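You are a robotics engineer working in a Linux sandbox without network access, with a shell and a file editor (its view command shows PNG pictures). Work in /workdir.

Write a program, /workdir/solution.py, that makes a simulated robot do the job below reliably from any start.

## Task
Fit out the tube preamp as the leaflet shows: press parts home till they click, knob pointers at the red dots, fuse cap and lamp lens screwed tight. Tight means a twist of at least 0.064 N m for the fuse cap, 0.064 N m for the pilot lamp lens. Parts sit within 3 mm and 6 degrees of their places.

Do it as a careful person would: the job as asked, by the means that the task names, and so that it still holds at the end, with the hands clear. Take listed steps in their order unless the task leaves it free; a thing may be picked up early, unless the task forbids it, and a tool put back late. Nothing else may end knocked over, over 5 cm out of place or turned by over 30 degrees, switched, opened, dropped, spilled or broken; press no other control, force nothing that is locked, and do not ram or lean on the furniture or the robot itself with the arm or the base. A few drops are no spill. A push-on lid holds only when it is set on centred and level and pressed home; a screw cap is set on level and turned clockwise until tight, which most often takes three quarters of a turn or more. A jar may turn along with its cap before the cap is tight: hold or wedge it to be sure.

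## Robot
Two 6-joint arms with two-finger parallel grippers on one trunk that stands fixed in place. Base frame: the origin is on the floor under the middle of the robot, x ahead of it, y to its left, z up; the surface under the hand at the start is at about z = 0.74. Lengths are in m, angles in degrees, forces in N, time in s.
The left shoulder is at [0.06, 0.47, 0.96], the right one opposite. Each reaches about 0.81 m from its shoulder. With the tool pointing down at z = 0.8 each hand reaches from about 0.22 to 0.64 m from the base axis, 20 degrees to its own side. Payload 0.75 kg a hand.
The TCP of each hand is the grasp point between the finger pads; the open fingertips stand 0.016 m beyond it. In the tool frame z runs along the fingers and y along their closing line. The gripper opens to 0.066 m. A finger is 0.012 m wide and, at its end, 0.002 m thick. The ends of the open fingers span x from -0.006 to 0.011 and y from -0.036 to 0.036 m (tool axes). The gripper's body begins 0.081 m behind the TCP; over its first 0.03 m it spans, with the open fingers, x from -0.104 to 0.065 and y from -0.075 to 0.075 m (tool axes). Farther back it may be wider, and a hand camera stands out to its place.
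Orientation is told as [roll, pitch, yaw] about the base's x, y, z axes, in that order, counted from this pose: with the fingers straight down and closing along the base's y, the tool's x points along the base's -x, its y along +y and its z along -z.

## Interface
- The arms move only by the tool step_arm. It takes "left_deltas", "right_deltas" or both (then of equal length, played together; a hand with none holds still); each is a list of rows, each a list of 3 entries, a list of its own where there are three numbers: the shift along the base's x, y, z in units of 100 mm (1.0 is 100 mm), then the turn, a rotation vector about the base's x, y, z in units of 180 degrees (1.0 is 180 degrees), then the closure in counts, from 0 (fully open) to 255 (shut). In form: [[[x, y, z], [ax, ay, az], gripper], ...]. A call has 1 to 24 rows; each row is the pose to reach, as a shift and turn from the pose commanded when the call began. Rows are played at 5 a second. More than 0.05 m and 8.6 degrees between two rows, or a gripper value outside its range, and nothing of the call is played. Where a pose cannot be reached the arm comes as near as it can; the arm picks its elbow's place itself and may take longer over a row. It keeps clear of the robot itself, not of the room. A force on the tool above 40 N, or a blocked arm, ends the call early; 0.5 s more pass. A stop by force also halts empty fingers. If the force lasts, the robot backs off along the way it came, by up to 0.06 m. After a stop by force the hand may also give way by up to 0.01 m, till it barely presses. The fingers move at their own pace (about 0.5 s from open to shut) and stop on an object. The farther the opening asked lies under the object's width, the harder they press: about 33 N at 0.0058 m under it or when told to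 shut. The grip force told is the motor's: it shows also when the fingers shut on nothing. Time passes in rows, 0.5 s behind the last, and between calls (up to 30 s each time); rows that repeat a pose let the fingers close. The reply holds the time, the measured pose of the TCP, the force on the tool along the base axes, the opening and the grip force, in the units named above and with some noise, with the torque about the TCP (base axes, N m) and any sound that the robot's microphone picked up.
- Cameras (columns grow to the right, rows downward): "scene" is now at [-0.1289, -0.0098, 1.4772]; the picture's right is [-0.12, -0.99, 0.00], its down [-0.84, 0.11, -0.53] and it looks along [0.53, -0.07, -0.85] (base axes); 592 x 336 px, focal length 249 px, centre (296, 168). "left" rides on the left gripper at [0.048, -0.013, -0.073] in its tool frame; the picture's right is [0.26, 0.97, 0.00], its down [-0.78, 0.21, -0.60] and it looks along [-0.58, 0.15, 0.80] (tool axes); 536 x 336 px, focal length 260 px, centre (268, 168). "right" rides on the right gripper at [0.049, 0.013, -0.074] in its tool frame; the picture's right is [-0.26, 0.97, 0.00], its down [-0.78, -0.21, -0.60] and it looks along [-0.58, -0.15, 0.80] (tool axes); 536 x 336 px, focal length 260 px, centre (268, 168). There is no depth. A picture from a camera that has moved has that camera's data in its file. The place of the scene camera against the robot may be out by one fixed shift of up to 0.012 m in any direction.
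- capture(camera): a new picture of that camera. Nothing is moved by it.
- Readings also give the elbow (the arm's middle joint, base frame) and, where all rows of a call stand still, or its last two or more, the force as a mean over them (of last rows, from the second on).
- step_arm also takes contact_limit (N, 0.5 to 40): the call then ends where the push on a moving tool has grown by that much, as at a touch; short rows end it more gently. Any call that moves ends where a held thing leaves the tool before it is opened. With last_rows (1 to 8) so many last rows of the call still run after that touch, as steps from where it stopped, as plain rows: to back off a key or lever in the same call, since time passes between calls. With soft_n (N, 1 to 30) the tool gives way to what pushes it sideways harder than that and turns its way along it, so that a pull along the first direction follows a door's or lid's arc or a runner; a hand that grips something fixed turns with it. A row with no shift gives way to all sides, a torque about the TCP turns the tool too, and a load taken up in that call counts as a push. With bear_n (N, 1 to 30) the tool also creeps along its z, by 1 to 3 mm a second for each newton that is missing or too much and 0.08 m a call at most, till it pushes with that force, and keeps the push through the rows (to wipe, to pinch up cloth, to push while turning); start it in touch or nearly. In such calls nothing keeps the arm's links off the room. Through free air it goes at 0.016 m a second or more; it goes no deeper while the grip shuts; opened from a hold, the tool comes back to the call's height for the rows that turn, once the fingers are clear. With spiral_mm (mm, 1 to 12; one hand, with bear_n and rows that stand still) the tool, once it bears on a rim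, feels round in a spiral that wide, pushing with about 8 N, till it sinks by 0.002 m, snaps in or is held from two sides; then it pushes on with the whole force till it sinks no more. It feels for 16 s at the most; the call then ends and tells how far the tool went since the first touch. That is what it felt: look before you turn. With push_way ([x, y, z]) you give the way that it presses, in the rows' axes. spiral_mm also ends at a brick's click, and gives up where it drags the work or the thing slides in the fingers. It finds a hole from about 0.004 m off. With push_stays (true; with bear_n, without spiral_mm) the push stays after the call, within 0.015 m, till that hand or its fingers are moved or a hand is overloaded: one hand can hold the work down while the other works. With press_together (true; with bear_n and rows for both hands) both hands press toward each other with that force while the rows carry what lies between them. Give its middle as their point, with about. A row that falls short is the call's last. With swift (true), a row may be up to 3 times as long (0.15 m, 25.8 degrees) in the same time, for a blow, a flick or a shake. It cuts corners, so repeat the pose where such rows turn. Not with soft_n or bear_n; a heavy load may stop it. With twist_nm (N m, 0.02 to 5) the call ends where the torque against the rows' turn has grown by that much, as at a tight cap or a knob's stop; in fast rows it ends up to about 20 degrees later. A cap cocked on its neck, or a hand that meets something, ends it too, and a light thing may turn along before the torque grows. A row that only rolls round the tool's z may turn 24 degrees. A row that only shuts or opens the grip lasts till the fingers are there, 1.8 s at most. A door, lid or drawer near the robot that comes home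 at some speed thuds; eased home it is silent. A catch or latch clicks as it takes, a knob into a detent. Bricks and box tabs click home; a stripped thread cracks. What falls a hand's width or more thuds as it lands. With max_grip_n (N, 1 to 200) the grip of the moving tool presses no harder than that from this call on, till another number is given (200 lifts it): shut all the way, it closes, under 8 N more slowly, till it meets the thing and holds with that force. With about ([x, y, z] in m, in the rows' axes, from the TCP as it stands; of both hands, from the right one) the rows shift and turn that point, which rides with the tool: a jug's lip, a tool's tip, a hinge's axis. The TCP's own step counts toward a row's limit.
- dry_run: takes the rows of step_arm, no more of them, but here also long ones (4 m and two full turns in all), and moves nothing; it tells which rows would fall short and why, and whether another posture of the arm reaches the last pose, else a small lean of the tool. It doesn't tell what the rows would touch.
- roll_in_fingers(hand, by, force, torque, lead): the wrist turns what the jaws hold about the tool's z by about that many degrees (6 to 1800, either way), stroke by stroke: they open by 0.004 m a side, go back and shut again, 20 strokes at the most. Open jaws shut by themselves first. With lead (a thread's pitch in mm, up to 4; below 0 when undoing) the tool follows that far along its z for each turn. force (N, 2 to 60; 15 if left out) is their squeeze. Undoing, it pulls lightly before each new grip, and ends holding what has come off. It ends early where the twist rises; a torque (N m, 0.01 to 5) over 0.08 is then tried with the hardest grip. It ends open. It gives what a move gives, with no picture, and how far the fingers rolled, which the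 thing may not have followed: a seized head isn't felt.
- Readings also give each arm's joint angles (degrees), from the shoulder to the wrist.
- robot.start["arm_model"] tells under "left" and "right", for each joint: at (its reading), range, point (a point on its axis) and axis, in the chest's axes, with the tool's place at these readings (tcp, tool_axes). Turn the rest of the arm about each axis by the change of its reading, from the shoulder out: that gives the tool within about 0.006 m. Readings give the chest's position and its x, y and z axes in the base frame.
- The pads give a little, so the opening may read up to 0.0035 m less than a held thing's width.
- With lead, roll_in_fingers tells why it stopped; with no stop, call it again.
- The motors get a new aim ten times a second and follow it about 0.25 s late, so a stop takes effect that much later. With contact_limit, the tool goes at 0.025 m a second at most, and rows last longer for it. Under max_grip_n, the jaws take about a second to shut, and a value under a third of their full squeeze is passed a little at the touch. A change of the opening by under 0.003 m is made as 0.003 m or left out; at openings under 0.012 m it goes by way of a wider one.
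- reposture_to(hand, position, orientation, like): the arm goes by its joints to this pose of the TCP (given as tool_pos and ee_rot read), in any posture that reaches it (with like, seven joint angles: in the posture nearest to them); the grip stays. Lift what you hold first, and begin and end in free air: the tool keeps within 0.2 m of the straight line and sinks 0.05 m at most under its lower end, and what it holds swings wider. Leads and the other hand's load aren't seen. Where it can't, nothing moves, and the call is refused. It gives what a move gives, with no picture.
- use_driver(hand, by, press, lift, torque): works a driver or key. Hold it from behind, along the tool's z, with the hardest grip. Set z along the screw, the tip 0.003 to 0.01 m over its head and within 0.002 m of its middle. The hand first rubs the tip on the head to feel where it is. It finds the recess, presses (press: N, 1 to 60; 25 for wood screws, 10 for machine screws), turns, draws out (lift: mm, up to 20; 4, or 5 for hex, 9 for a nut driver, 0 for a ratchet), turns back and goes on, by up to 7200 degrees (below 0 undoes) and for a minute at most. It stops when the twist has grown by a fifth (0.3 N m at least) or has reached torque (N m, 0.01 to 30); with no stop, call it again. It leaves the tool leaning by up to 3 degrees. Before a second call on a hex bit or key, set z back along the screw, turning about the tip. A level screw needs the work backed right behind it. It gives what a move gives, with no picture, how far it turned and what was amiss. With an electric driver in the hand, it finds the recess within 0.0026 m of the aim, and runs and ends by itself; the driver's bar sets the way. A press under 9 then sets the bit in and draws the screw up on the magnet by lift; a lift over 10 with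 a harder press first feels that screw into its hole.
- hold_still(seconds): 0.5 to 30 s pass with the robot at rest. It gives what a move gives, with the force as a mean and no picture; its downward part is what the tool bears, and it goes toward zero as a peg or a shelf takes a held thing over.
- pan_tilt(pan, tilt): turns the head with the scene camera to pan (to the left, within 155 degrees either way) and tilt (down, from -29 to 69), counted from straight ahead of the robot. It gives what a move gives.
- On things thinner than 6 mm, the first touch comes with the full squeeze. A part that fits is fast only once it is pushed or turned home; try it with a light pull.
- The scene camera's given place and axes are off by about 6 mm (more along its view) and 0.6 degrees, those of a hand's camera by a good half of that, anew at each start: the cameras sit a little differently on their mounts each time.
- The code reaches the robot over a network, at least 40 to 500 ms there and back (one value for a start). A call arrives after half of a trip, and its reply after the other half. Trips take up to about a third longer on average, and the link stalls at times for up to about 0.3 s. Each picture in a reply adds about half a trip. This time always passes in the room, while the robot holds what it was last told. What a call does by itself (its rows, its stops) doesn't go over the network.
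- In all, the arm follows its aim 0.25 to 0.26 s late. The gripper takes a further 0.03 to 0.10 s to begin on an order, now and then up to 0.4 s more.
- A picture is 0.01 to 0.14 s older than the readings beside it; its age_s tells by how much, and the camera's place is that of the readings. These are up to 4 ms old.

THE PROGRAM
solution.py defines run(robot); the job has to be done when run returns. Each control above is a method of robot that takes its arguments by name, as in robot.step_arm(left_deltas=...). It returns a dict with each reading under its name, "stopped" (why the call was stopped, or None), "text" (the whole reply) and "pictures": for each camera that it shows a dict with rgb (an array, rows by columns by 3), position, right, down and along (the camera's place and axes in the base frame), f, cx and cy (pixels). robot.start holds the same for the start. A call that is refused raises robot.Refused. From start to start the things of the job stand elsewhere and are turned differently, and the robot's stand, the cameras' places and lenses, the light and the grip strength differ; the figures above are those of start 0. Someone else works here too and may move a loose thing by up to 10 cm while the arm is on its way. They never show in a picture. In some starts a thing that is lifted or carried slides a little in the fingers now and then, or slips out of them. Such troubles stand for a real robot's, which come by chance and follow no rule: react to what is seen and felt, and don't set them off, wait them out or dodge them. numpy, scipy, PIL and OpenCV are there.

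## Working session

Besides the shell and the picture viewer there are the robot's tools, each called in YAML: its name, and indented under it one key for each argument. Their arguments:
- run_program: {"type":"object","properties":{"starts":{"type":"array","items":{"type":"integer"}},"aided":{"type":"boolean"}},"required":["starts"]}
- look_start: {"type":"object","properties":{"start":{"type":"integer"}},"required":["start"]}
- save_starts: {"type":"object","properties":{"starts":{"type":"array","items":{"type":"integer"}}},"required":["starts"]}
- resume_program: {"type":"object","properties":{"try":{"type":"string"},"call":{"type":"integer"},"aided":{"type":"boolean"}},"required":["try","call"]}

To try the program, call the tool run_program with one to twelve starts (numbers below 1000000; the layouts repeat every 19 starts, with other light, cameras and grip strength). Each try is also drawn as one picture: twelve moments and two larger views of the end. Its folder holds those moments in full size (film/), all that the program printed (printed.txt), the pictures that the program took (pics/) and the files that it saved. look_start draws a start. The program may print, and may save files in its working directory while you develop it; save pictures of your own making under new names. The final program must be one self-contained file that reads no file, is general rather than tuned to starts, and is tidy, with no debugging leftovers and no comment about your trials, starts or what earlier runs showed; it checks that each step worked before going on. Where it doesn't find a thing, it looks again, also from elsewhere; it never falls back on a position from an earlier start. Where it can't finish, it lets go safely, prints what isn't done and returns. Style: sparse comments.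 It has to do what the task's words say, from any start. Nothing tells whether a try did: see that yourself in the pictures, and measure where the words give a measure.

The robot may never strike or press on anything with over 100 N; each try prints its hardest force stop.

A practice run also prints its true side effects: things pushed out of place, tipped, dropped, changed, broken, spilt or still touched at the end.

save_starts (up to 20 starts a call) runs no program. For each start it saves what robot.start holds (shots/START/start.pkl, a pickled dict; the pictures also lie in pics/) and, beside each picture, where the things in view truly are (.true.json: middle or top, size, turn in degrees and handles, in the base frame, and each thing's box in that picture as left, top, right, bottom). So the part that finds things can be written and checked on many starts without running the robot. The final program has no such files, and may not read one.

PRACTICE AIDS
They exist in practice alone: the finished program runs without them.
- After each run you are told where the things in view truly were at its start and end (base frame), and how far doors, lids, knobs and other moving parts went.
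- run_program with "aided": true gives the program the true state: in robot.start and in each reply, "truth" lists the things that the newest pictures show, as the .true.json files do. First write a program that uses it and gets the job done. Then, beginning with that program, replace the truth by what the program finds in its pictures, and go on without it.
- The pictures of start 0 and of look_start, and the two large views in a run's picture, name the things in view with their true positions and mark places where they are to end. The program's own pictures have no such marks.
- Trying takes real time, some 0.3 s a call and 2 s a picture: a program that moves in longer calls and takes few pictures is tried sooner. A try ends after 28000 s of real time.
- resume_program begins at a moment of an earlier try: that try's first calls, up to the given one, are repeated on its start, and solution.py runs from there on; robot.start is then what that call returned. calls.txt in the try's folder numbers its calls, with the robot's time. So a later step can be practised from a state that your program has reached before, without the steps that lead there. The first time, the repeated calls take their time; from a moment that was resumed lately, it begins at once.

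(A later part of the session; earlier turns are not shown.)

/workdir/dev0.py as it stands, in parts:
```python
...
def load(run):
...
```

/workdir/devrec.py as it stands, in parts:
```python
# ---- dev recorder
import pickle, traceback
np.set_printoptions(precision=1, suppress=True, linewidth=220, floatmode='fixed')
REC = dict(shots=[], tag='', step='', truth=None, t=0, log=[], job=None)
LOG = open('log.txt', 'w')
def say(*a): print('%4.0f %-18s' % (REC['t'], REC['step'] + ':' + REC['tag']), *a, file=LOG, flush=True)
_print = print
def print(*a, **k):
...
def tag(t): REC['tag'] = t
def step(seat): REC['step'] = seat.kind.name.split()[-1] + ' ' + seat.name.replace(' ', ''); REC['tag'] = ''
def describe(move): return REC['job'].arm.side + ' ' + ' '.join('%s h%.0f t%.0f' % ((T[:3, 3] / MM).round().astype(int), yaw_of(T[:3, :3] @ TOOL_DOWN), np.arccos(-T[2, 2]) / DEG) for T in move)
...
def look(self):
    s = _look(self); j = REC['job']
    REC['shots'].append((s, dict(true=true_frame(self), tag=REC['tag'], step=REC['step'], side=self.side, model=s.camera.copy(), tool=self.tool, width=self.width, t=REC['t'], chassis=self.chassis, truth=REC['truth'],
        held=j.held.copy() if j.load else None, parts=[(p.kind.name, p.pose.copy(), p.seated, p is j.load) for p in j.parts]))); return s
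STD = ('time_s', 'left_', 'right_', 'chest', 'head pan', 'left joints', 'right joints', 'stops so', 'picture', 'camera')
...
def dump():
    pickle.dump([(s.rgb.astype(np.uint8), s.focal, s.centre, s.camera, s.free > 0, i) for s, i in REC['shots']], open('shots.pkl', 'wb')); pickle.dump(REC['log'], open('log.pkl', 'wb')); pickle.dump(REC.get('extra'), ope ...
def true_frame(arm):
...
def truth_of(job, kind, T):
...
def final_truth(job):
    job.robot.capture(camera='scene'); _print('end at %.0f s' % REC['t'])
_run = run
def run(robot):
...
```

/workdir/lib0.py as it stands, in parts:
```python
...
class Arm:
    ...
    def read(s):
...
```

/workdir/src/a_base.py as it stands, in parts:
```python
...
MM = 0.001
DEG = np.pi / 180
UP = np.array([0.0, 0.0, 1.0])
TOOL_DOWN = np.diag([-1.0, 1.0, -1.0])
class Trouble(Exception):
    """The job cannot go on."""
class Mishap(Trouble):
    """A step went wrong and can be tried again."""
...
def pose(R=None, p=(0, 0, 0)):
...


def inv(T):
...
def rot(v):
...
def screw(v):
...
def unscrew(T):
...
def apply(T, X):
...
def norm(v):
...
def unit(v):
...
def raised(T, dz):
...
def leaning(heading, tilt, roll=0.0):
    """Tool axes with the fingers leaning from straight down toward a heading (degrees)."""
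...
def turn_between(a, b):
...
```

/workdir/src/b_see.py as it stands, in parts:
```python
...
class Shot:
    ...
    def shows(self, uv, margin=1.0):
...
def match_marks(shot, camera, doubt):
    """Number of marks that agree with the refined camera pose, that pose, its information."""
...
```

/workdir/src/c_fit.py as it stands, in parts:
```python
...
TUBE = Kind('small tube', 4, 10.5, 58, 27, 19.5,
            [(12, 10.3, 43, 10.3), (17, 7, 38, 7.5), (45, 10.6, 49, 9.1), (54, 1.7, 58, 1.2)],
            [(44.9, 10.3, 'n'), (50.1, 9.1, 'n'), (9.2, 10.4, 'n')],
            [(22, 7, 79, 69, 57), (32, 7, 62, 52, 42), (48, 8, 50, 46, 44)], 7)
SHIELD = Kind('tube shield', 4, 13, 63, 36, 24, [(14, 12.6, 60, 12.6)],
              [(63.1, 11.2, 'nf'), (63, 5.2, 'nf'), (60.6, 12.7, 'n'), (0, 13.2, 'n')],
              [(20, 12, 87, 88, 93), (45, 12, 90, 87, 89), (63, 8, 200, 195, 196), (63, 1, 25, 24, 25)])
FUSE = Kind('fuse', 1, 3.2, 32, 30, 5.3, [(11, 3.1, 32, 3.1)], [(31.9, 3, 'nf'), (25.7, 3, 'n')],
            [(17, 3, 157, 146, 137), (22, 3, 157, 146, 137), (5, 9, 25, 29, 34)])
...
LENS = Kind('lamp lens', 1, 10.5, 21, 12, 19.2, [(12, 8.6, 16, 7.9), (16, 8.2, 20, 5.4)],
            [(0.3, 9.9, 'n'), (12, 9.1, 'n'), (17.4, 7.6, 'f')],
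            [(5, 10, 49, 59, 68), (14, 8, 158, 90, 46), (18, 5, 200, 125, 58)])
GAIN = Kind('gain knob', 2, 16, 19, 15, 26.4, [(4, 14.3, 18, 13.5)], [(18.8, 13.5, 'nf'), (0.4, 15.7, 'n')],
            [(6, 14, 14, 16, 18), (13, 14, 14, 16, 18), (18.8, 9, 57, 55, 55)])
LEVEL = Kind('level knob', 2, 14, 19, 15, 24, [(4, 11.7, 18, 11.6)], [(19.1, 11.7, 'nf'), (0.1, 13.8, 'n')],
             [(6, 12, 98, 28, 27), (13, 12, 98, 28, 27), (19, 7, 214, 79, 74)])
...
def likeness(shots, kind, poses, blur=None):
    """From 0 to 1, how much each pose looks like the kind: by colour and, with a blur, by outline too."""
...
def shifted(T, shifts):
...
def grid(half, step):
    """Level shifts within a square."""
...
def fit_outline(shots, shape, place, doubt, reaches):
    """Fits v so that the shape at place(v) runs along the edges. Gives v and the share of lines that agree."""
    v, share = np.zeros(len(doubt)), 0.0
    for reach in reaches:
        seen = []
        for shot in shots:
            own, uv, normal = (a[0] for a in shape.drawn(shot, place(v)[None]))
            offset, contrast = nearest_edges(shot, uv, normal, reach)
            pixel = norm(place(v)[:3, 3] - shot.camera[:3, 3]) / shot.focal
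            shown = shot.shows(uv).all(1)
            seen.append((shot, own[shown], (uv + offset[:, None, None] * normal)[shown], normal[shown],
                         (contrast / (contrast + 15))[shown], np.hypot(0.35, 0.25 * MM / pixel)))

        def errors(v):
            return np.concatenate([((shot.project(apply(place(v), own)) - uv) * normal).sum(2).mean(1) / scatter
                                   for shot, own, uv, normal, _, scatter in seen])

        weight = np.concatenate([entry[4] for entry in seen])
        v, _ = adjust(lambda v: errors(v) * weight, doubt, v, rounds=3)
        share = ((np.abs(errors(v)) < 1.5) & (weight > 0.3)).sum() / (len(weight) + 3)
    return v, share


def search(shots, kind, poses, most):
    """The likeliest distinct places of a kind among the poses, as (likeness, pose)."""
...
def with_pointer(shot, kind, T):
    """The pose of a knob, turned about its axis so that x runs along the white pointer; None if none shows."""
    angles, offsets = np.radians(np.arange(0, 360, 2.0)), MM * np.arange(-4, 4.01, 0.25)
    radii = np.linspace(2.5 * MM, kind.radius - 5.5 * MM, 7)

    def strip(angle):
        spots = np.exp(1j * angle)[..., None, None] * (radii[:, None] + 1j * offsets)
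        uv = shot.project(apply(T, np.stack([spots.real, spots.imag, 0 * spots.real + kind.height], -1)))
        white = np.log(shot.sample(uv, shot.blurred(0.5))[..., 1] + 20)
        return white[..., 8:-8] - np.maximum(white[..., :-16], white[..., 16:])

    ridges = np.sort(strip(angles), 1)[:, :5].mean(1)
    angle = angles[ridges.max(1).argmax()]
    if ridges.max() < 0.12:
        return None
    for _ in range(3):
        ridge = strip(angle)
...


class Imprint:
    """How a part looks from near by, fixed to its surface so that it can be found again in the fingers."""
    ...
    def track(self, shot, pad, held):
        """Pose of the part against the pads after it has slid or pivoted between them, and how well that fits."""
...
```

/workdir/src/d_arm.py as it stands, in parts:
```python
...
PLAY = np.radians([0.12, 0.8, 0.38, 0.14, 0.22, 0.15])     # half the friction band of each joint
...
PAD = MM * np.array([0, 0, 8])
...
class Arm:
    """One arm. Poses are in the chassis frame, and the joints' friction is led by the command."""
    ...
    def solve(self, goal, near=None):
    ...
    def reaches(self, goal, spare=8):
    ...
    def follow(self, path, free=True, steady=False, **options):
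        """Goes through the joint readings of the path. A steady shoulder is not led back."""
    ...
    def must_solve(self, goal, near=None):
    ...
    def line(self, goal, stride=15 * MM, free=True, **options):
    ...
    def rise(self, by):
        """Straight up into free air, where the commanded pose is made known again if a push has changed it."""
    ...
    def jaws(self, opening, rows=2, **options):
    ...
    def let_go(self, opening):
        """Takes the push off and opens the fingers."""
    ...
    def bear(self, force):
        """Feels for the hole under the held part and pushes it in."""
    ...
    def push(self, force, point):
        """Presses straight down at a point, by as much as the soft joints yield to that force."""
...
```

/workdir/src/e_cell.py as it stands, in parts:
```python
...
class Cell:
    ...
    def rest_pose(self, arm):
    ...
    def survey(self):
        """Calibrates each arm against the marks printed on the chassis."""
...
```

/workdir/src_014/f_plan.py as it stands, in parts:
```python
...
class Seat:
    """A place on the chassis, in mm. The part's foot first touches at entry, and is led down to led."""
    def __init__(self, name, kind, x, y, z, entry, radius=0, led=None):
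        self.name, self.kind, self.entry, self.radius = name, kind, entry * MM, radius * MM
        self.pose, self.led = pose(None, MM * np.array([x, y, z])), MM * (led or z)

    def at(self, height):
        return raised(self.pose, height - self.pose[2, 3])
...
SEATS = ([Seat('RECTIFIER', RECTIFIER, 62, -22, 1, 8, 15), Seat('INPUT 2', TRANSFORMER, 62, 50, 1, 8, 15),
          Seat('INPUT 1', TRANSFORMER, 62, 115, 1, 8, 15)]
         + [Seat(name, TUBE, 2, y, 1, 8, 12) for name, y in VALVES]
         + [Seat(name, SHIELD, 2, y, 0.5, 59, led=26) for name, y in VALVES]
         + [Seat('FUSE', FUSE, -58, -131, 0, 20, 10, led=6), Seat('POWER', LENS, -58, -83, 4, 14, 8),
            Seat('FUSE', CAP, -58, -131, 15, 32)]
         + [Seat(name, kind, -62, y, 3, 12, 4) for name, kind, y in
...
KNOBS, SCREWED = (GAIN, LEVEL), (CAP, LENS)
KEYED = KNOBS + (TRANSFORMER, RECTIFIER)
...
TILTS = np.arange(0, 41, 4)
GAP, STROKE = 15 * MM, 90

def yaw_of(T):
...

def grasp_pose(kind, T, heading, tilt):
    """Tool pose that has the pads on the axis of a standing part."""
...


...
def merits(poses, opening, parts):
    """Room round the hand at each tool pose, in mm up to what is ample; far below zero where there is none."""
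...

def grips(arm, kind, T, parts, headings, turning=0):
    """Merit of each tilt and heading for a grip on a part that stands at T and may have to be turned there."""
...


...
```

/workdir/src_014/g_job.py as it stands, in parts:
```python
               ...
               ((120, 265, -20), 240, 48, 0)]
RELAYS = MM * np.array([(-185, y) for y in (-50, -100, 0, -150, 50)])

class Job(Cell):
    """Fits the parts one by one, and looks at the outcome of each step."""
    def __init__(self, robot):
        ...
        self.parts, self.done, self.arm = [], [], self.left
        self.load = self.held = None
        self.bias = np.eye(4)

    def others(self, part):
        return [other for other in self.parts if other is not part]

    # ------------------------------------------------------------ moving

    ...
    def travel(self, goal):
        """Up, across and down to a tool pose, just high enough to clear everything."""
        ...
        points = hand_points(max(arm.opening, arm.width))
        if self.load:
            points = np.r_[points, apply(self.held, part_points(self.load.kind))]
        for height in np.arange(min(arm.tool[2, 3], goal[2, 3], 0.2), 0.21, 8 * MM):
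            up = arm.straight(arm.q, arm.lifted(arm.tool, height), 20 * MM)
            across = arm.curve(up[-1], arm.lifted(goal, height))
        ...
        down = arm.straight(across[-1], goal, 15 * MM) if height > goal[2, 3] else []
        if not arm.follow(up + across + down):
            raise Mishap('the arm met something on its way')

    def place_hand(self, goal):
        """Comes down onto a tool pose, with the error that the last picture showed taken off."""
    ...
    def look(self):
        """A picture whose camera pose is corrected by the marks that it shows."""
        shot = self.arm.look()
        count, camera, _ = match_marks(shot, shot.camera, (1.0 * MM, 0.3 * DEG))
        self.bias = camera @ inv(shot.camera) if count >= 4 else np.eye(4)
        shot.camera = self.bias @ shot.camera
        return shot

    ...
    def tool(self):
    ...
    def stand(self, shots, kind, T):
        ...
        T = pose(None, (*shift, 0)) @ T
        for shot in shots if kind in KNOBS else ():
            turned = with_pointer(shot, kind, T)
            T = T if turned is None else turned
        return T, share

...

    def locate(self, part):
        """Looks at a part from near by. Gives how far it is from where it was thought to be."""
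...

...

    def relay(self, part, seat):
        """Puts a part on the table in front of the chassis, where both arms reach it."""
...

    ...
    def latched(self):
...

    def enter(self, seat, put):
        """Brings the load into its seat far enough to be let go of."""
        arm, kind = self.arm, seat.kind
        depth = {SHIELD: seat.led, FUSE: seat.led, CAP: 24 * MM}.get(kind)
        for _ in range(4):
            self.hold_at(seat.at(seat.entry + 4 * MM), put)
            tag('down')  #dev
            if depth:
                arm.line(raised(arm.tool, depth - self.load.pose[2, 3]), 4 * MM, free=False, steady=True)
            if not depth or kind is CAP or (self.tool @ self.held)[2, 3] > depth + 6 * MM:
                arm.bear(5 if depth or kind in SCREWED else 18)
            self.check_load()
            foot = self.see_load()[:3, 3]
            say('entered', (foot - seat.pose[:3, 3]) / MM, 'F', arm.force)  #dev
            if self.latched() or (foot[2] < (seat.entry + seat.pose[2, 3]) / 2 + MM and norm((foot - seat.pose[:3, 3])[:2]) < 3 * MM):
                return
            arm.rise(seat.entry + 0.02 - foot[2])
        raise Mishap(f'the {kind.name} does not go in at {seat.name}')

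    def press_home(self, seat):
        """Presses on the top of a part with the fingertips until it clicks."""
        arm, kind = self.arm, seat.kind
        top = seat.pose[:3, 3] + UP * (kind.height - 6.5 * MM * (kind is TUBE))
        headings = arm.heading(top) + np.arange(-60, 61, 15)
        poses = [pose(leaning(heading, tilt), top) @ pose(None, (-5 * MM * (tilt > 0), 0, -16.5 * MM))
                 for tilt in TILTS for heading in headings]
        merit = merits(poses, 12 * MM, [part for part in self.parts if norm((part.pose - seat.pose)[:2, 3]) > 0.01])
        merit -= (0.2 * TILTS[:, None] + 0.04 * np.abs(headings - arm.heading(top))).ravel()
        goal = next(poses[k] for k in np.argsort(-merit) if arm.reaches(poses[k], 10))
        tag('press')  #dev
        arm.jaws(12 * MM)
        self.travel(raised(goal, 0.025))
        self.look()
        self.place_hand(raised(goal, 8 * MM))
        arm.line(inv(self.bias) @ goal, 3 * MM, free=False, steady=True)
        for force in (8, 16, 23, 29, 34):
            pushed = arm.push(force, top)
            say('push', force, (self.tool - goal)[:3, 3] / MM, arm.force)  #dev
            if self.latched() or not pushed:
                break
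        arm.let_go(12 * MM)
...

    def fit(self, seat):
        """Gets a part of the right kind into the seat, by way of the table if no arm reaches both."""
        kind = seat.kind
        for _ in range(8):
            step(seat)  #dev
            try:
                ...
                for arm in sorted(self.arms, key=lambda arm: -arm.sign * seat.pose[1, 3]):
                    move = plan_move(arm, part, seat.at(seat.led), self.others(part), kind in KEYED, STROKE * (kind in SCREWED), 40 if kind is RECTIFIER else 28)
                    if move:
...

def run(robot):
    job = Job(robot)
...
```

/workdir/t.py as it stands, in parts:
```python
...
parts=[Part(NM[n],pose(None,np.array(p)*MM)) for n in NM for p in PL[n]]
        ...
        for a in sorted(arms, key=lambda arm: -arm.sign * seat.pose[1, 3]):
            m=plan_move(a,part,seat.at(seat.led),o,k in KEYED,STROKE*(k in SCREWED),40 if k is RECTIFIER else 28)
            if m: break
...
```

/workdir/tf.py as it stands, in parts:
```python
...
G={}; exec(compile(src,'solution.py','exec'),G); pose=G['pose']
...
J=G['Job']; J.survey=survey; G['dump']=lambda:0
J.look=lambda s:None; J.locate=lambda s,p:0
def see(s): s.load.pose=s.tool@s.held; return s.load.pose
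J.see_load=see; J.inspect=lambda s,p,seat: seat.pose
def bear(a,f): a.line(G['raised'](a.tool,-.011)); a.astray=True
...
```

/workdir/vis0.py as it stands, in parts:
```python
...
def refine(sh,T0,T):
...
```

```bash
cd /workdir; python3 - <<'E'
p='src/f_plan.py'; s=open(p).read()
s=s.replace('''        self.pose, self.led = pose(None, MM * np.array([x, y, z])), MM * (led or z)
''','''        self.pose, self.led = pose(None, MM * np.array([x, y, z])), MM * (led or z)
        self.caught = (self.entry + self.led) / 2 + MM
''')
s=s.replace("Seat('POWER', LENS, -58, -83, 4, 14, 8),","Seat('POWER', LENS, -58, -83, 4, 13, 8),").replace("CAP, -58, -131, 15, 32)","CAP, -58, -131, 14, 22)")
s=s.replace("GAP, STROKE = 15 * MM, 90","GAP, STROKE = 15 * MM, 150")
open(p,'w').write(s)

p='src/g_job.py'; s=open(p).read()
a=s.index('    def locate(self'); b=s.index('    def relay(self')
s=s[:a]+'''    def refine(self, shot, kind, T):
        """Pose of a part that stands close to T, and the share of its lines that agree."""
        shift, share = fit_outline([shot], kind.shape, lambda v: pose(None, v) @ T, MM * np.array([2, 2, 1.5]), (6, 4, 3, 2))
        return with_pointer(shot, kind, pose(None, shift * [1, 1, 0]) @ T), share

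    def locate(self, part, span):
        """Looks at a part from near by, and round about if it is not where it was. Gives the picture."""
        shot, kind = self.look(), part.kind
        T, share = self.refine(shot, kind, part.pose)
        for _, rough in search([shot], kind, shifted(part.pose, grid(span, 1.5 * MM)), 1) if share < 0.6 else ():
            T, share = max((T, share), self.refine(shot, kind, rough), key=lambda fit: fit[1])
        score = likeness([shot], kind, T[None], 1.5)[0]
        say('locate %.2f %.2f' % (score, share), (T - part.pose)[:3, 3] / MM, 'yaw %.0f' % yaw_of(T), truth_of(self, kind, T))  #dev
        if share < 0.42 or score < 0.2:
            self.parts.remove(part)
            raise Mishap(f'a {kind.name} is no longer where it was')
        part.pose = T
        return shot

    def see_load(self):
        """Finds how the held part lies in the fingers now, and gives the picture."""
        self.check_load()
        shot, part = self.look(), self.load
        held, fit = self.imprint.track(shot, self.tool @ pose(None, PAD), pose(None, -PAD) @ self.held)
        part.pose = with_pointer(shot, part.kind, self.tool @ pose(None, PAD) @ held)
        say('load %.2f' % fit, 'moved', unscrew(held @ inv(pose(None, -PAD) @ self.held))[[0, 2, 4]] / [MM, MM, DEG], 'tilt %.0f' % (np.arccos(part.pose[2, 2]) / DEG), 'yaw %.0f' % yaw_of(part.pose), 'bias', (self.tool - self.arm.tool)[:3, 3] / MM, truth_of(self, part.kind, part.pose))  #dev
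        self.held = inv(self.tool) @ part.pose
        return shot

    def check_load(self):
        part = self.load
        if self.arm.width < 0.5 * part.kind.width:
            self.parts.remove(part)
            self.load = None
            raise Mishap(f'a {part.kind.name} has left the fingers')

    @property
    def foot(self):
        return (self.tool @ self.held)[:3, 3]

    # ------------------------------------------------------------ taking and putting

    def take(self, part, grasp):
        """Grips a part and lifts it. False if it stands too far from where the grasp was planned."""
        arm, kind, planned = self.arm, part.kind, part.pose[:3, 3]

        def aim():
            return pose(None, part.pose[:3, 3] - planned) @ grasp

        arm.opening = kind.width + GAP
        tag('pre')  #dev
        self.travel(raised(grasp, 0.045))
        self.locate(part, 21 * MM)
        tag('at')  #dev
        for _ in range(3):
            if norm(part.pose[:3, 3] - planned) > 6 * MM:
                return False
            self.place_hand(aim())
            shot = self.locate(part, 9 * MM)
            error = (self.tool - aim())[:3, 3]
            say('grasp error', error / MM)  #dev
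            if norm(error[:2]) < 2.3 * MM and abs(error[2]) < 3.5 * MM:
                break
            arm.rise(0.02)
        else:
            return False
        tag('shut')  #dev
        self.shut(part, shot, 12 if kind is FUSE else 200)
        self.imprint = Imprint(self.see_load(), kind, part.pose)
        tag('lift')  #dev
        arm.line(raised(arm.tool, 0.02), 4 * MM)
        self.check_load()
        return True

    def shut(self, part, shot, force):
        """Closes the fingers on a part, which they bring into their middle."""
        self.imprint = Imprint(shot, part.kind, part.pose)
        self.arm.jaws(0, 3, max_grip_n=force)
        self.load, self.held = part, inv(self.tool) @ part.pose
        axis = self.held[:3, 2]
        self.held[:3, :3] = turn_between(axis, unit(axis * [1, 0, 1])) @ self.held[:3, :3]
        self.held[1, 3] = 0
        say('width %.1f' % (self.arm.width / MM))  #dev
        self.check_load()

    def hold_at(self, goal, put):
        """Carries the load to a pose in free air; a part without a key is turned as suits the planned tool pose."""
        arm, kind = self.arm, self.load.kind

        def tool_goal():
            turn = 0 if kind in KEYED and goal[2, 3] > PLATE else yaw_of(put @ self.held @ inv(goal)) * DEG
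            return goal @ pose(rot(UP * turn)) @ inv(self.held)

        tag('high')  #dev
        self.travel(raised(tool_goal(), 0.02))
        self.see_load()
        tag('hover')  #dev
        for attempt in range(4):
            if attempt:
                arm.rise(0.014)
            self.place_hand(tool_goal())
            self.see_load()
            error = unscrew(inv(tool_goal() @ self.held) @ self.load.pose)
            say('hover error', error / np.repeat([MM, DEG], 3))  #dev
            if norm(error[:2]) < (1.5 + 0.5 * attempt) * MM and norm(error[3:]) < (2.5 + 0.5 * attempt) * DEG:
                return
        raise Mishap(f'the {kind.name} could not be held over its place')

    def lower(self, height):
        self.arm.line(raised(self.arm.tool, height - self.foot[2]), 3 * MM, free=False, steady=True)
        self.check_load()

    def release(self):
        self.arm.let_go(self.load.kind.width + GAP)
        self.load = None

    def back_off(self, part):
        """Lifts the open fingers clear of the part between them."""
        tips = apply(self.tool, [0, 0, 0.017])[2]
        self.arm.rise(max(part.pose[2, 3] + part.kind.height + 0.016 - tips, 0.015))

    def set_down(self, goal, put):
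        part = self.load
        self.hold_at(raised(goal, 5 * MM), put)
        tag('set')  #dev
        self.lower(goal[2, 3] - 3 * MM)
        part.pose = pose(rot(UP * yaw_of(part.pose) * DEG), np.r_[self.foot[:2], goal[2, 3]])
        self.release()
        self.back_off(part)

'''+s[b:]
a=s.index('    def enter(self'); b=s.index('    def fit(self')
s=s[:a]+'''    def enter(self, seat, put):
        """Brings the load into its seat far enough to be let go of. True if it went straight in."""
        arm, kind = self.arm, seat.kind
        for _ in range(4):
            self.hold_at(seat.at(seat.entry + 3 * MM), put)
            tag('down')  #dev
            self.lower(seat.led - 2 * MM)
            say('lowered', (self.foot - seat.pose[:3, 3]) / MM, 'F', arm.force)  #dev
            if self.foot[2] > seat.caught:
                arm.push(3, self.foot)
                say('nudged', (self.foot - seat.pose[:3, 3]) / MM, 'F', arm.force)  #dev
            straight = self.foot[2] < seat.caught
            if not straight:
                arm.bear(6)
            self.see_load()
            say('entered', (self.foot - seat.pose[:3, 3]) / MM, 'F', arm.force)  #dev
            if self.latched() or (self.foot[2] < seat.caught and norm((self.foot - seat.pose[:3, 3])[:2]) < 6 * MM):
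                return straight
            arm.rise(seat.entry + 0.02 - self.foot[2])
        raise Mishap(f'the {kind.name} does not go in at {seat.name}')

    def push_until_click(self, point, forces):
        for force in forces:
            if self.latched() or not self.arm.push(force, point):
                break
            say('push', force, self.tool[:3, 3] / MM, self.arm.force)  #dev

    def press_home(self, seat):
        """Presses on the top of a part with the fingertips until it clicks."""
        arm, kind = self.arm, seat.kind
        top = seat.pose[:3, 3] + UP * (kind.height - 6.5 * MM * (kind is TUBE))
        headings = arm.heading(top) + np.arange(-60, 61, 15)
        poses = [pose(leaning(heading, tilt), top) @ pose(None, (-5 * MM * (tilt > 0), 0, -16.5 * MM))
                 for tilt in TILTS for heading in headings]
        merit = merits(poses, 12 * MM, [part for part in self.parts if norm((part.pose - seat.pose)[:2, 3]) > 0.01])
        merit -= (0.2 * TILTS[:, None] + 0.04 * np.abs(headings - arm.heading(top))).ravel()
        goal = next(poses[k] for k in np.argsort(-merit) if arm.reaches(poses[k], 10))
        tag('press')  #dev
        say('goal', describe([goal]))  #dev
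        arm.opening = 12 * MM
        self.travel(raised(goal, 0.028))
        self.look()  #dev
        self.place_hand(raised(goal, 9 * MM))
        arm.line(raised(inv(self.bias) @ goal, -MM), 3 * MM, free=False, steady=True)
        say('touch', self.tool[:3, 3] / MM, arm.force)  #dev
        self.push_until_click(top, (8, 14, 20, 25, 30))
        self.look()  #dev
        arm.let_go(12 * MM)
        arm.rise(0.02)

    def twist(self, axis, angle, rise, **options):
        """Turns the tool about an upright axis by an angle in degrees."""
        arm = self.arm
        start, q, path = arm.tool, arm.q, []
        for turn in np.linspace(0, angle, int(abs(angle) / 6.5) + 2)[1:]:
            q = arm.must_solve(raised(axis @ pose(rot(UP * turn * DEG)) @ inv(axis) @ start, rise), q)
            path.append(q)
        return arm.follow(path, False, **options)

    def screw_tight(self, seat):
        """Turns the load clockwise, stroke by stroke, until it twice resists with more than the twist asked for."""
        arm, part = self.arm, self.load
        tilt, heading, stops = np.arccos(-self.tool[2, 2]) / DEG, yaw_of(self.tool[:3, :3] @ TOOL_DOWN), 0
        tag('screw')  #dev
        if arm.astray:
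            arm.aim = arm.q + arm.trim + PLAY * [0, 1, 0, 0, 0, 0]
        arm.jaws(0, 2, max_grip_n=TURNING_GRIP)
        for _ in range(14):
            axis, start = inv(self.bias) @ seat.pose, arm.tool
            stopped = not self.twist(axis, -STROKE, -3 * MM, twist_nm=0.12)
            turned = -yaw_of(arm.tool @ inv(start))
            say('stroke %.0f' % turned, 'wound %.2f' % ((arm.aim - arm.q)[5] / DEG), 'M', arm.torque * 100, 'F', arm.force, 'w %.1f' % (arm.width / MM), (self.foot - seat.pose[:3, 3]) / MM)  #dev
            stops = stops + 1 if stopped else 0
            self.release()
            if stops == 2 + EXTRA:
                return
            if arm.astray:
                self.back_off(part)
                arm.line(raised(grasp_pose(part.kind, part.pose, heading, tilt), 0.02))
            else:
                self.twist(axis, turned, 8 * MM)
            self.place_hand(grasp_pose(part.kind, part.pose, heading, tilt))
            self.shut(part, self.inspect(part, seat), TURNING_GRIP if stops < 2 else 200)
        raise Trouble(f'the {part.kind.name} does not come tight')

    def inspect(self, part, seat):
        """Looks at a part that has been let go of in its seat, from between the open fingers."""
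        shot, kind = self.look(), part.kind
        fits = []
        for lift in (0, 3 * MM, 7 * MM):
            T = raised(seat.pose, lift)
            v, share = fit_outline([shot], kind.shape, lambda v: T @ screw(np.r_[v, 0]), [MM, MM, 2 * MM, DEG, DEG], (5, 3, 2))
            fits.append((share, with_pointer(shot, kind, T @ screw(np.r_[v, 0]))))
        share, T = max(fits, key=lambda fit: fit[0])
        say('inspect %.2f' % share, unscrew(inv(seat.pose) @ T) / np.repeat([MM, DEG], 3), truth_of(self, kind, T))  #dev
        part.pose = pose(None, T[:3, 3]) if share > 0.4 else seat.pose
        return shot

    def install(self, part, seat, move):
        arm, kind = self.arm, seat.kind
        if not self.take(part, move[0]):
            return False
        arm.heard = ''
        straight = self.enter(seat, move[1])
        if kind in SCREWED:
            part.pose = pose(None, self.foot)
            self.screw_tight(seat)
        else:
            if straight and kind not in (SHIELD, FUSE):
                self.push_until_click(self.foot, (8, 14, 19))
            self.release()
        tag('after')  #dev
        self.inspect(part, seat)
        self.back_off(part)
        if kind not in SCREWED + (FUSE,) and not self.latched():
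            self.press_home(seat)
        part.pose, part.seated = seat.pose, True
        say('DONE latched', self.latched())  #dev
        return True

'''+s[b:]
s=s.replace('''        count, camera, _ = match_marks(shot, shot.camera, (1.0 * MM, 0.3 * DEG))
        self.bias = camera @ inv(shot.camera) if count >= 4 else np.eye(4)
''','''        matches, camera, _ = match_marks(shot, shot.camera, (1.0 * MM, 0.3 * DEG))
        if matches >= 4:
            self.bias = camera @ inv(shot.camera)
''')
s=s.replace('''        if not arm.follow(up + across + down):
            raise Mishap('the arm met something on its way')''','''        self.bias = np.eye(4)
        arrived = arm.follow(up + across + down)
        if self.load:
            self.check_load()
        if not arrived:
            raise Mishap('the arm met something on its way')''')
s=s.replace('''        for shot in shots if kind in KNOBS else ():
            turned = with_pointer(shot, kind, T)
            T = T if turned is None else turned
''','''        for shot in shots:
            T = with_pointer(shot, kind, T)
''')
s=s.replace("self.load = self.held = None","self.load = self.held = self.imprint = None")
s=s.replace("RELAYS =","TURNING_GRIP, EXTRA = 15, 0\nRELAYS =")
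s=s[:s.index('def run(robot)')]
s=s.replace('''                if self.load:
                    self.release()
                self.arm.rise(0.03)
''','''                if self.load:
                    raise Trouble('stuck with a load')
                self.arm.rise(0.04)
''').replace('for _ in range(8):\n            step','for _ in range(5):\n            step')
open(p,'w').write(s.rstrip()+'\n')
p='src/c_fit.py'; s=open(p).read()
s=s.replace('''white pointer; None if none shows."""
''','''white pointer, if that shows."""
    if kind not in (GAIN, LEVEL):
        return T
''').replace('''    if ridges.max() < 0.12:
        return None''','''    if ridges.max() < 0.12:
        return T''')
open(p,'w').write(s)

p='devrec.py'; s=open(p).read()
s=s.replace("import pickle, traceback","import pickle, traceback, time\nT0 = time.time(); META = open('meta.pkl', 'wb')")
s=s.replace("REC['shots'].append((s, dict(","pickle.dump((None, s.focal, s.centre, s.camera, np.packbits(s.free > 0), dict(").replace("for p in j.parts]))); return s","for p in j.parts])), META); META.flush(); return s")
s=s.replace("pickle.dump([(s.rgb.astype(np.uint8), s.focal, s.centre, s.camera, s.free > 0, i) for s, i in REC['shots']], open('shots.pkl', 'wb')); ","")
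s=s.replace("def step(seat): REC['step'] = seat.kind.name.split()[-1] + ' ' + seat.name.replace(' ', ''); REC['tag'] = ''","def step(seat): REC['step'] = seat.kind.name.split()[-1][:5] + ' ' + seat.name.replace(' ', '')[:6]; REC['tag'] = ''; say('wall %.0f' % (time.time() - T0))")
s=s.replace("'%4.0f %-18s'","'%4.0f %-12s'")
s=s[:s.index("_run = run")]
open(p,'w').write(s)
E
cat > sect.py <<'E'
def run(robot):
    global TURNING_GRIP, EXTRA
    key = round(robot.start['left_tool_pos'][0] * 1e4 + robot.start['right_tool_pos'][1] * 1e4)
    n, which = min(PLAN.items(), key=lambda e: abs(KEYS[e[0]] - key)); say('start', n, which)
    try:
        job = Job(robot); job.survey()
        if 'hard' in which: EXTRA = 2
        for k in which:
            if isinstance(k, int):
                try: job.fit(SEATS[k])
                except Trouble as why:
                    print('GAVE UP', why)
                    if job.load: break
        job.travel(job.rest_pose(job.arm)); final_truth(job)
    except Exception: print(traceback.format_exc())
    finally: say('wall %.0f' % (time.time() - T0)); dump()
E
cat > plan.sh <<'E'
#!/bin/bash
cd /workdir; python3 - "$1" > plan_.py <<'F'
import pickle,sys
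P=eval(sys.argv[1]); K={}
for n in P:
    s=pickle.load(open(f'shots/{n}/start.pkl','rb')); K[n]=round(s['left_tool_pos'][0]*1e4+s['right_tool_pos'][1]*1e4)
print('PLAN, KEYS =',P,',',K)
F
cat plan_.py; ./mk.sh devrec.py plan_.py sect.py
E
chmod +x plan.sh; ./plan.sh "{11:[0,1,2,3,4],12:[3,6,7,10],13:[11,12,13],14:[14,15,16,17],15:[11,13,'hard'],16:[0,3,7,12]}"; python3 t.py 11 | tail -12
```

```text
PLAN, KEYS = {11: [0, 1, 2, 3, 4], 12: [3, 6, 7, 10], 13: [11, 12, 13], 14: [14, 15, 16, 17], 15: [11, 13, 'hard'], 16: [0, 3, 7, 12]} , {11: 2475, 12: 3119, 13: -2436, 14: -3605, 15: 3626, 16: -2920}
1506 solution.py
V2 tube shield left [-185  -50  -18] h-60 t4 c10 [ 2 78 70] h-36 t4 c9 4.6s
    relay [ 147 -218   -7] h50 t32 c10 [-187  -54  -19] h59 t32 c10
V1 tube shield left [-185  -50  -18] h-60 t0 c10 [  2 128  70] h-42 tnan c9 4.0s
FUSE fuse right [ -50 -335  -12] h20 t0 c10 [ -58 -131   44] h43 t0 c6 0.2s
POWER lamp lens right [  86 -336  -30] h20 t16 c10 [-57 -85  24] h122 t16 c2 1.7s
FUSE fuse cap right [  15 -335  -27] h20 t0 c10 [ -58 -131   37] h118 t0 c7 0.8s
    relay [ -50 -215  -27] h50 t4 c10 [-185  -50  -39] h50 t4 c10
GAIN 1 gain knob left [-185  -50  -39] h-40 t0 c10 [-62 128  26] h-40 t0 c10 1.4s
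    relay [ -50 -275  -27] h50 t0 c10 [-185  -50  -39] h50 t0 c10
LEVEL 1 level knob left [-185  -50  -39] h-40 t0 c10 [-62  78  26] h-40 t0 c8 2.9s
GAIN 2 gain knob right [  13 -218  -28] h50 t28 c10 [-64  17  25] h50 t28 c10 0.8s
LEVEL 2 level knob right [  14 -277  -27] h60 t16 c10 [-63 -32  26] h60 t16 c10 0.3s/workdir/t.py:11: RuntimeWarning: invalid value encountered in arccos
  def d(move,k,o): return ' '.join('%s h%.0f t%.0f c%.0f' % ((T[:3, 3] / MM).round().astype(int), yaw_of(T[:3, :3] @ TOOL_DOWN), np.arccos(-T[2, 2]) / DEG,merits([T],k.width+GAP,o)[0]) for T in move)
```

```bash
cd /workdir; python3 - <<'E'
p='src/f_plan.py'; s=open(p).read()
a=s.index('def grips(')
s=s[:a]+'''def grips(arm, kind, T, parts, headings):
    """Merit of each tilt and heading for a grip on a part that stands at T."""
    room = np.array([merits([grasp_pose(kind, T, heading, tilt) for heading in headings], kind.width + GAP, parts)
                     for tilt in TILTS])
    aside = np.abs(headings - arm.heading(T[:3, 3]))
    return room - 0.04 * aside - 1000 * (aside > 85) - 0.08 * TILTS[:, None]


def plan_move(arm, part, goal, others, keyed, steepest=40):
    """Tool poses for taking a standing part and for putting it at the goal, or None."""
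    kind, spread = part.kind, np.arange(-80, 81, 10)
    takes = 10 * round(arm.heading(part.pose[:3, 3]) / 10) + spread
    puts = takes + yaw_of(goal @ inv(part.pose)) if keyed else arm.heading(goal[:3, 3]) + spread
    merit = grips(arm, kind, part.pose, others, takes)[:, :, None] + grips(arm, kind, goal, others, puts)[:, None]
    merit -= 1000 * (keyed * (1 - np.eye(len(takes))) + (TILTS > steepest)[:, None, None])

    @cache
    def reached(putting, heading, tilt):
        T = grasp_pose(kind, goal if putting else part.pose, heading, tilt)
        return arm.reaches(T, 10) and arm.reaches(raised(T, 0.07), 3)

    for index in np.argsort(-merit, axis=None)[:(merit > -100).sum()]:
        t, i, j = np.unravel_index(index, merit.shape)
        if reached(True, puts[j], TILTS[t]) and reached(False, takes[i], TILTS[t]):
            return grasp_pose(kind, part.pose, takes[i], TILTS[t]), grasp_pose(kind, goal, puts[j], TILTS[t])
    return None


def plan_stroke(arm, seat, others):
    """Heading at which a clockwise stroke of the upright hand has the most room."""
    headings = arm.heading(seat.pose[:3, 3]) + STROKE / 2 + np.arange(-60, 61, 15)
    room = [merits([grasp_pose(seat.kind, seat.pose, heading - turn, 0) for turn in range(0, STROKE + 1, 15)],
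                   seat.kind.width + GAP, others).min() for heading in headings]
    return headings[np.argmax(room - 0.02 * np.abs(headings - headings.mean()))]
'''
s=s.replace('''def grasp_pose(''','''def tilt_of(T):
    """Angle between the z axis and the vertical, in degrees."""
    return np.arccos(min(abs(T[2, 2]), 1.0)) / DEG


def grasp_pose(''')
open(p,'w').write(s)
p='src/g_job.py'; s=open(p).read()
a=s.index('    def screw_tight('); b=s.index('    def inspect(')
s=s[:a]+'''    def screw_tight(self, part, seat):
        """Turns a part clockwise, stroke by stroke, until it twice resists with more than the twist asked for."""
        arm, stops = self.arm, 0
        heading = plan_stroke(arm, seat, self.others(part))
        tag('screw')  #dev
        say('heading %.0f' % heading)  #dev
        for stroke in range(14):
            if arm.astray or not stroke:
                self.back_off(part)
                arm.line(raised(grasp_pose(part.kind, part.pose, heading, 0), 0.03))
            self.place_hand(grasp_pose(part.kind, part.pose, heading, 0))
            self.shut(part, self.inspect(part, seat), TURNING_GRIP if stops < 2 else 200)
            axis, start = inv(self.bias) @ seat.pose, arm.tool
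            stops = 0 if self.twist(axis, -STROKE, -3 * MM, twist_nm=0.12) else stops + 1
            turned = -yaw_of(arm.tool @ inv(start))
            say('stroke %.0f' % turned, 'wound %.2f' % ((arm.aim - arm.q)[5] / DEG), 'M', arm.torque * 100, 'F', arm.force, 'w %.1f' % (arm.width / MM), (self.foot - seat.pose[:3, 3]) / MM)  #dev
            self.release()
            if stops == 2 + EXTRA:
                return self.back_off(part)
            if not arm.astray:
                self.twist(axis, turned, 8 * MM)
        raise Trouble(f'the {part.kind.name} does not come tight')

'''+s[b:]
a=s.index("        if kind in SCREWED:\n            part.pose = pose(None, self.foot)"); b=s.index("        part.pose, part.seated = seat.pose, True")
s=s[:a]+'''        if straight and kind in KEYED + (TUBE,):
            self.push_until_click(self.foot, (8, 14, 19))
        self.release()
        tag('after')  #dev
        self.inspect(part, seat)
        if kind in SCREWED:
            self.screw_tight(part, seat)
        else:
            self.back_off(part)
            if kind is not FUSE and not self.latched():
                self.press_home(seat)
'''+s[b:]
s=s.replace("kind in KEYED, STROKE * (kind in SCREWED), 40","kind in KEYED, 40")
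s=s.replace("(np.arccos(part.pose[2, 2]) / DEG)","tilt_of(part.pose)")
open(p,'w').write(s)
s=open('devrec.py').read().replace("np.arccos(-T[2, 2]) / DEG","tilt_of(T)"); open('devrec.py','w').write(s)
s=open('t.py').read().replace("np.arccos(-T[2, 2]) / DEG","tilt_of(T)").replace("k in KEYED,STROKE*(k in SCREWED),40","k in KEYED,40"); open('t.py','w').write(s)
s=open('tf.py').read()
s=s.replace("J.look=lambda s:None; J.locate=lambda s,p:0","J.look=lambda s:None; J.locate=lambda s,p,span:0; G['Imprint']=lambda *a:None; G['PLAN']={2:list(range(18))}; G['KEYS']={2:0}")
s=s.replace("J.inspect=lambda s,p,seat: seat.pose","J.inspect=lambda s,p,seat: setattr(p,'pose',seat.pose)")
open('tf.py','w').write(s)
E
./plan.sh "{11:[0,1,2,3,4],12:[3,6,7,10],13:[11,12,13],14:[14,15,16,17],15:[11,13,'hard'],16:[0,3,7,12]}"; time python3 tf.py | tail -5; grep -n "heading\|stroke\|Trace\|Error\|GAVE" /tmp/tf/log.txt | head -20
```

```text
PLAN, KEYS = {11: [0, 1, 2, 3, 4], 12: [3, 6, 7, 10], 13: [11, 12, 13], 14: [14, 15, 16, 17], 15: [11, 13, 'hard'], 16: [0, 3, 7, 12]} , {11: 2475, 12: 3119, 13: -2436, 14: -3605, 15: 3626, 16: -2920}
1511 solution.py
                                       ^^^^^^^^^^^
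AttributeError: 'NoneType' object has no attribute 'camera'

647.0999999999977 399
gap 0.12611391960501078
147: 630 lens POWER:screw heading 121
149: 647 lens POWER:screw PRINT Traceback (most recent call last):
157:    arm.line(raised(grasp_pose(part.kind, part.pose, heading, 0), 0.03))
171:Traceback (most recent call last):
190:AttributeError: 'NoneType' object has no attribute 'camera'
real	0m34.205s
user	0m32.961s
sys	0m0.209s
```

```bash
cd /workdir; sed -n 149,192p /tmp/tf/log.txt | cut -c1-170 | grep -v "\^\^"
```

```text
 647 lens POWER:screw PRINT Traceback (most recent call last):
  File "solution.py", line 1436, in fit
    if self.install(part, seat, move):
  File "solution.py", line 1410, in install
    self.screw_tight(part, seat)
  File "solution.py", line 1371, in screw_tight
    arm.line(raised(grasp_pose(part.kind, part.pose, heading, 0), 0.03))
  File "solution.py", line 737, in line
    return self.follow(self.straight(self.q, goal, stride), free, **options)
  File "solution.py", line 727, in straight
    return path + [self.must_solve(goal, q)]
  File "solution.py", line 712, in must_solve
    raise Mishap(f'a place is out of reach for the {self.side} arm')
Mishap: a place is out of reach for the right arm

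During handling of the above exception, another exception occurred:

Traceback (most recent call last):
  File "solution.py", line 1505, in run
    try: job.fit(SEATS[k])
  File "solution.py", line 1446, in fit
    self.take_stock(self.arm)
  File "solution.py", line 1146, in take_stock
    for score, T in search(shots, kind, poses, missing(kind) + 2)]
  File "solution.py", line 503, in search
    poses = poses[np.argsort(-likeness(shots, kind, poses))[:400 * most]]
  File "solution.py", line 458, in likeness
    total, seen = np.sum([tint_scores(shot, kind, poses) for shot in shots], 0)
  File "solution.py", line 446, in tint_scores
    axis, way = poses[:, None, :3, 2], shot.camera[:3, 3] - poses[:, None, :3, 3]
AttributeError: 'NoneType' object has no attribute 'camera'

 647 lens POWER:screw wall 32
```

```bash
cd /workdir; cat > t2.py <<'E'
from sf import *
for n in range(19):
    st=pickle.load(open('shots/%s/start.pkl'%n,'rb'))
    class R: start=st
    c=[t for f in glob.glob('shots/%s/pics/*scene.true.json'%n) for t in json.load(open(f))['things'] if 'chassis' in t['name']][0]
    W=pose(rot(UP*(c['yaw']+90)*DEG),(*c['centre'][:2],.802)); a=Arm(R,'right',W); a.chain.limits[2,0]=2*DEG
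    o=[]
    for seat in SEATS[12:14]:
        h=a.heading(seat.pose[:3,3])
        for tilt,dh,dz in((0,0,0),(0,0,.03),(8,60,0),(8,60,.01),(16,60,0),(16,75,0),(12,45,0)):
            q=[a.solve(raised(grasp_pose(seat.kind,seat.pose,h+s*dh,tilt),dz)) for s in(1,-1)]
            o.append(0 if any(x is None for x in q) else int(min(x[2] for x in q)/DEG))
    print(n,W[:2,3].round(3),o)
E
python3 t2.py
```

```text
0 [0.52 0.06] [0, 0, 36, 35, 46, 36, 48, 50, 47, 57, 56, 63, 57, 64]
1 [0.53 0.05] [22, 0, 38, 37, 47, 37, 49, 50, 47, 57, 56, 63, 57, 64]
2 [0.53 0.05] [21, 0, 37, 36, 47, 37, 48, 50, 47, 57, 56, 63, 56, 64]
3 [0.54 0.06] [0, 0, 25, 23, 38, 23, 41, 41, 37, 50, 49, 57, 49, 58]
4 [0.53 0.06] [0, 0, 35, 33, 45, 34, 46, 47, 43, 54, 54, 61, 54, 62]
5 [0.53 0.05] [21, 0, 37, 36, 47, 37, 48, 50, 47, 57, 56, 63, 56, 64]
6 [0.53 0.05] [20, 0, 37, 36, 46, 36, 48, 49, 46, 57, 56, 63, 56, 64]
7 [0.53 0.05] [21, 0, 37, 36, 47, 37, 48, 50, 47, 57, 56, 63, 56, 64]
8 [0.52 0.03] [45, 42, 53, 53, 60, 53, 61, 62, 59, 68, 67, 73, 67, 74]
9 [0.53 0.06] [0, 0, 31, 30, 42, 30, 44, 47, 43, 54, 54, 61, 54, 62]
10 [0.53 0.06] [0, 0, 24, 21, 38, 22, 40, 43, 39, 51, 51, 58, 51, 59]
11 [0.53 0.05] [20, 0, 37, 36, 47, 36, 48, 49, 47, 57, 56, 63, 56, 64]
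12 [0.53 0.06] [0, 0, 31, 30, 42, 30, 44, 47, 43, 54, 54, 61, 54, 62]
13 [0.53 0.05] [21, 0, 37, 37, 47, 37, 48, 50, 47, 57, 56, 63, 56, 64]
14 [0.53 0.05] [21, 0, 37, 36, 47, 36, 48, 50, 47, 57, 56, 63, 56, 64]
15 [0.52 0.06] [0, 0, 32, 31, 43, 31, 45, 47, 44, 55, 54, 61, 54, 62]
16 [0.53 0.05] [21, 0, 37, 36, 47, 37, 48, 50, 47, 57, 56, 63, 56, 64]
17 [0.52 0.06] [20, 0, 37, 36, 46, 36, 48, 49, 46, 56, 56, 62, 56, 64]
18 [0.54 0.06] [0, 0, 27, 25, 39, 25, 42, 42, 39, 51, 50, 58, 50, 59]
```

```bash
cd /workdir; python3 - <<'E'
p='src/f_plan.py'; s=open(p).read()
a=s.index('def plan_stroke(')
s=s[:a]+'''def plan_stroke(arm, seat, others):
    """Heading and tilt at which a clockwise stroke has the most room and stays in reach."""
    plans = []
    for aside in range(-30, 31, 10):
        heading = arm.heading(seat.pose[:3, 3]) + STROKE / 2 + aside
        for tilt in TILTS[:6]:
            poses = [grasp_pose(seat.kind, seat.pose, heading - turn, tilt) for turn in range(0, STROKE + 1, 15)]
            near = arm.reaches(raised(poses[0], 0.02)) and arm.reaches(poses[-1])
            merit = merits(poses, seat.kind.width + GAP, others).min() - 0.02 * abs(aside) - 0.2 * tilt
            plans.append((near, merit, heading, tilt))
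    return max(plans)[2:]
'''
s=s.replace("15 * MM, 150","15 * MM, 120")
open(p,'w').write(s)
p='src/g_job.py'; s=open(p).read()
s=s.replace("heading = plan_stroke(","heading, tilt = plan_stroke(").replace("part.pose, heading, 0)","part.pose, heading, tilt)").replace("say('heading %.0f' % heading)","say('heading %.0f tilt %d' % (heading, tilt))").replace("heading, tilt), 0.03))","heading, tilt), 0.025))").replace("for stroke in range(14)","for stroke in range(16)")
open(p,'w').write(s)
E
./plan.sh "{11:[0,1,2,3,4],12:[3,6,7,10],13:[11,12,13],14:[14,15,16,17],15:[11,13,'hard'],16:[0,3,7,12]}"; time python3 tf.py | tail -3; grep -n "heading\|stroke\|Trace\|Error\|GAVE" /tmp/tf/log.txt | cut -c1-150| head -8
```

```text
PLAN, KEYS = {11: [0, 1, 2, 3, 4], 12: [3, 6, 7, 10], 13: [11, 12, 13], 14: [14, 15, 16, 17], 15: [11, 13, 'hard'], 16: [0, 3, 7, 12]} , {11: 2475, 12: 3119, 13: -2436, 14: -3605, 15: 3626, 16: -2920}
1516 solution.py
end at 1041 s
1040.899999999994 643
gap 0.08514505932221673
147: 630 lens POWER:screw heading 106 tilt 8
149: 645 lens POWER:screw stroke 120 wound 0.15 M [0 0 0] F [0 0 0] w 20.0 [-0.0  0.0 -3.0]
151: 660 lens POWER:screw stroke 120 wound 0.15 M [0 0 0] F [0 0 0] w 20.0 [-0.0  0.0 -3.0]
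153: 674 lens POWER:screw stroke 120 wound 0.00 M [0 0 0] F [0 0 0] w 20.0 [-0.0 -0.0 -3.0]
155: 695 lens POWER:screw stroke 120 wound 0.00 M [0 0 0] F [0 0 0] w 20.0 [-0.0  0.0 -3.0]
164: 726 cap FUSE:screw heading 103 tilt 0
166: 742 cap FUSE:screw stroke 120 wound 0.15 M [0 0 0] F [0 0 0] w 20.0 [ 0.1 -0.4 -3.4]
168: 756 cap FUSE:screw stroke 120 wound 0.15 M [0 0 0] F [0 0 0] w 20.0 [ 0.1 -0.4 -3.4]
real	0m47.029s
user	0m44.566s
sys	0m0.151s
```

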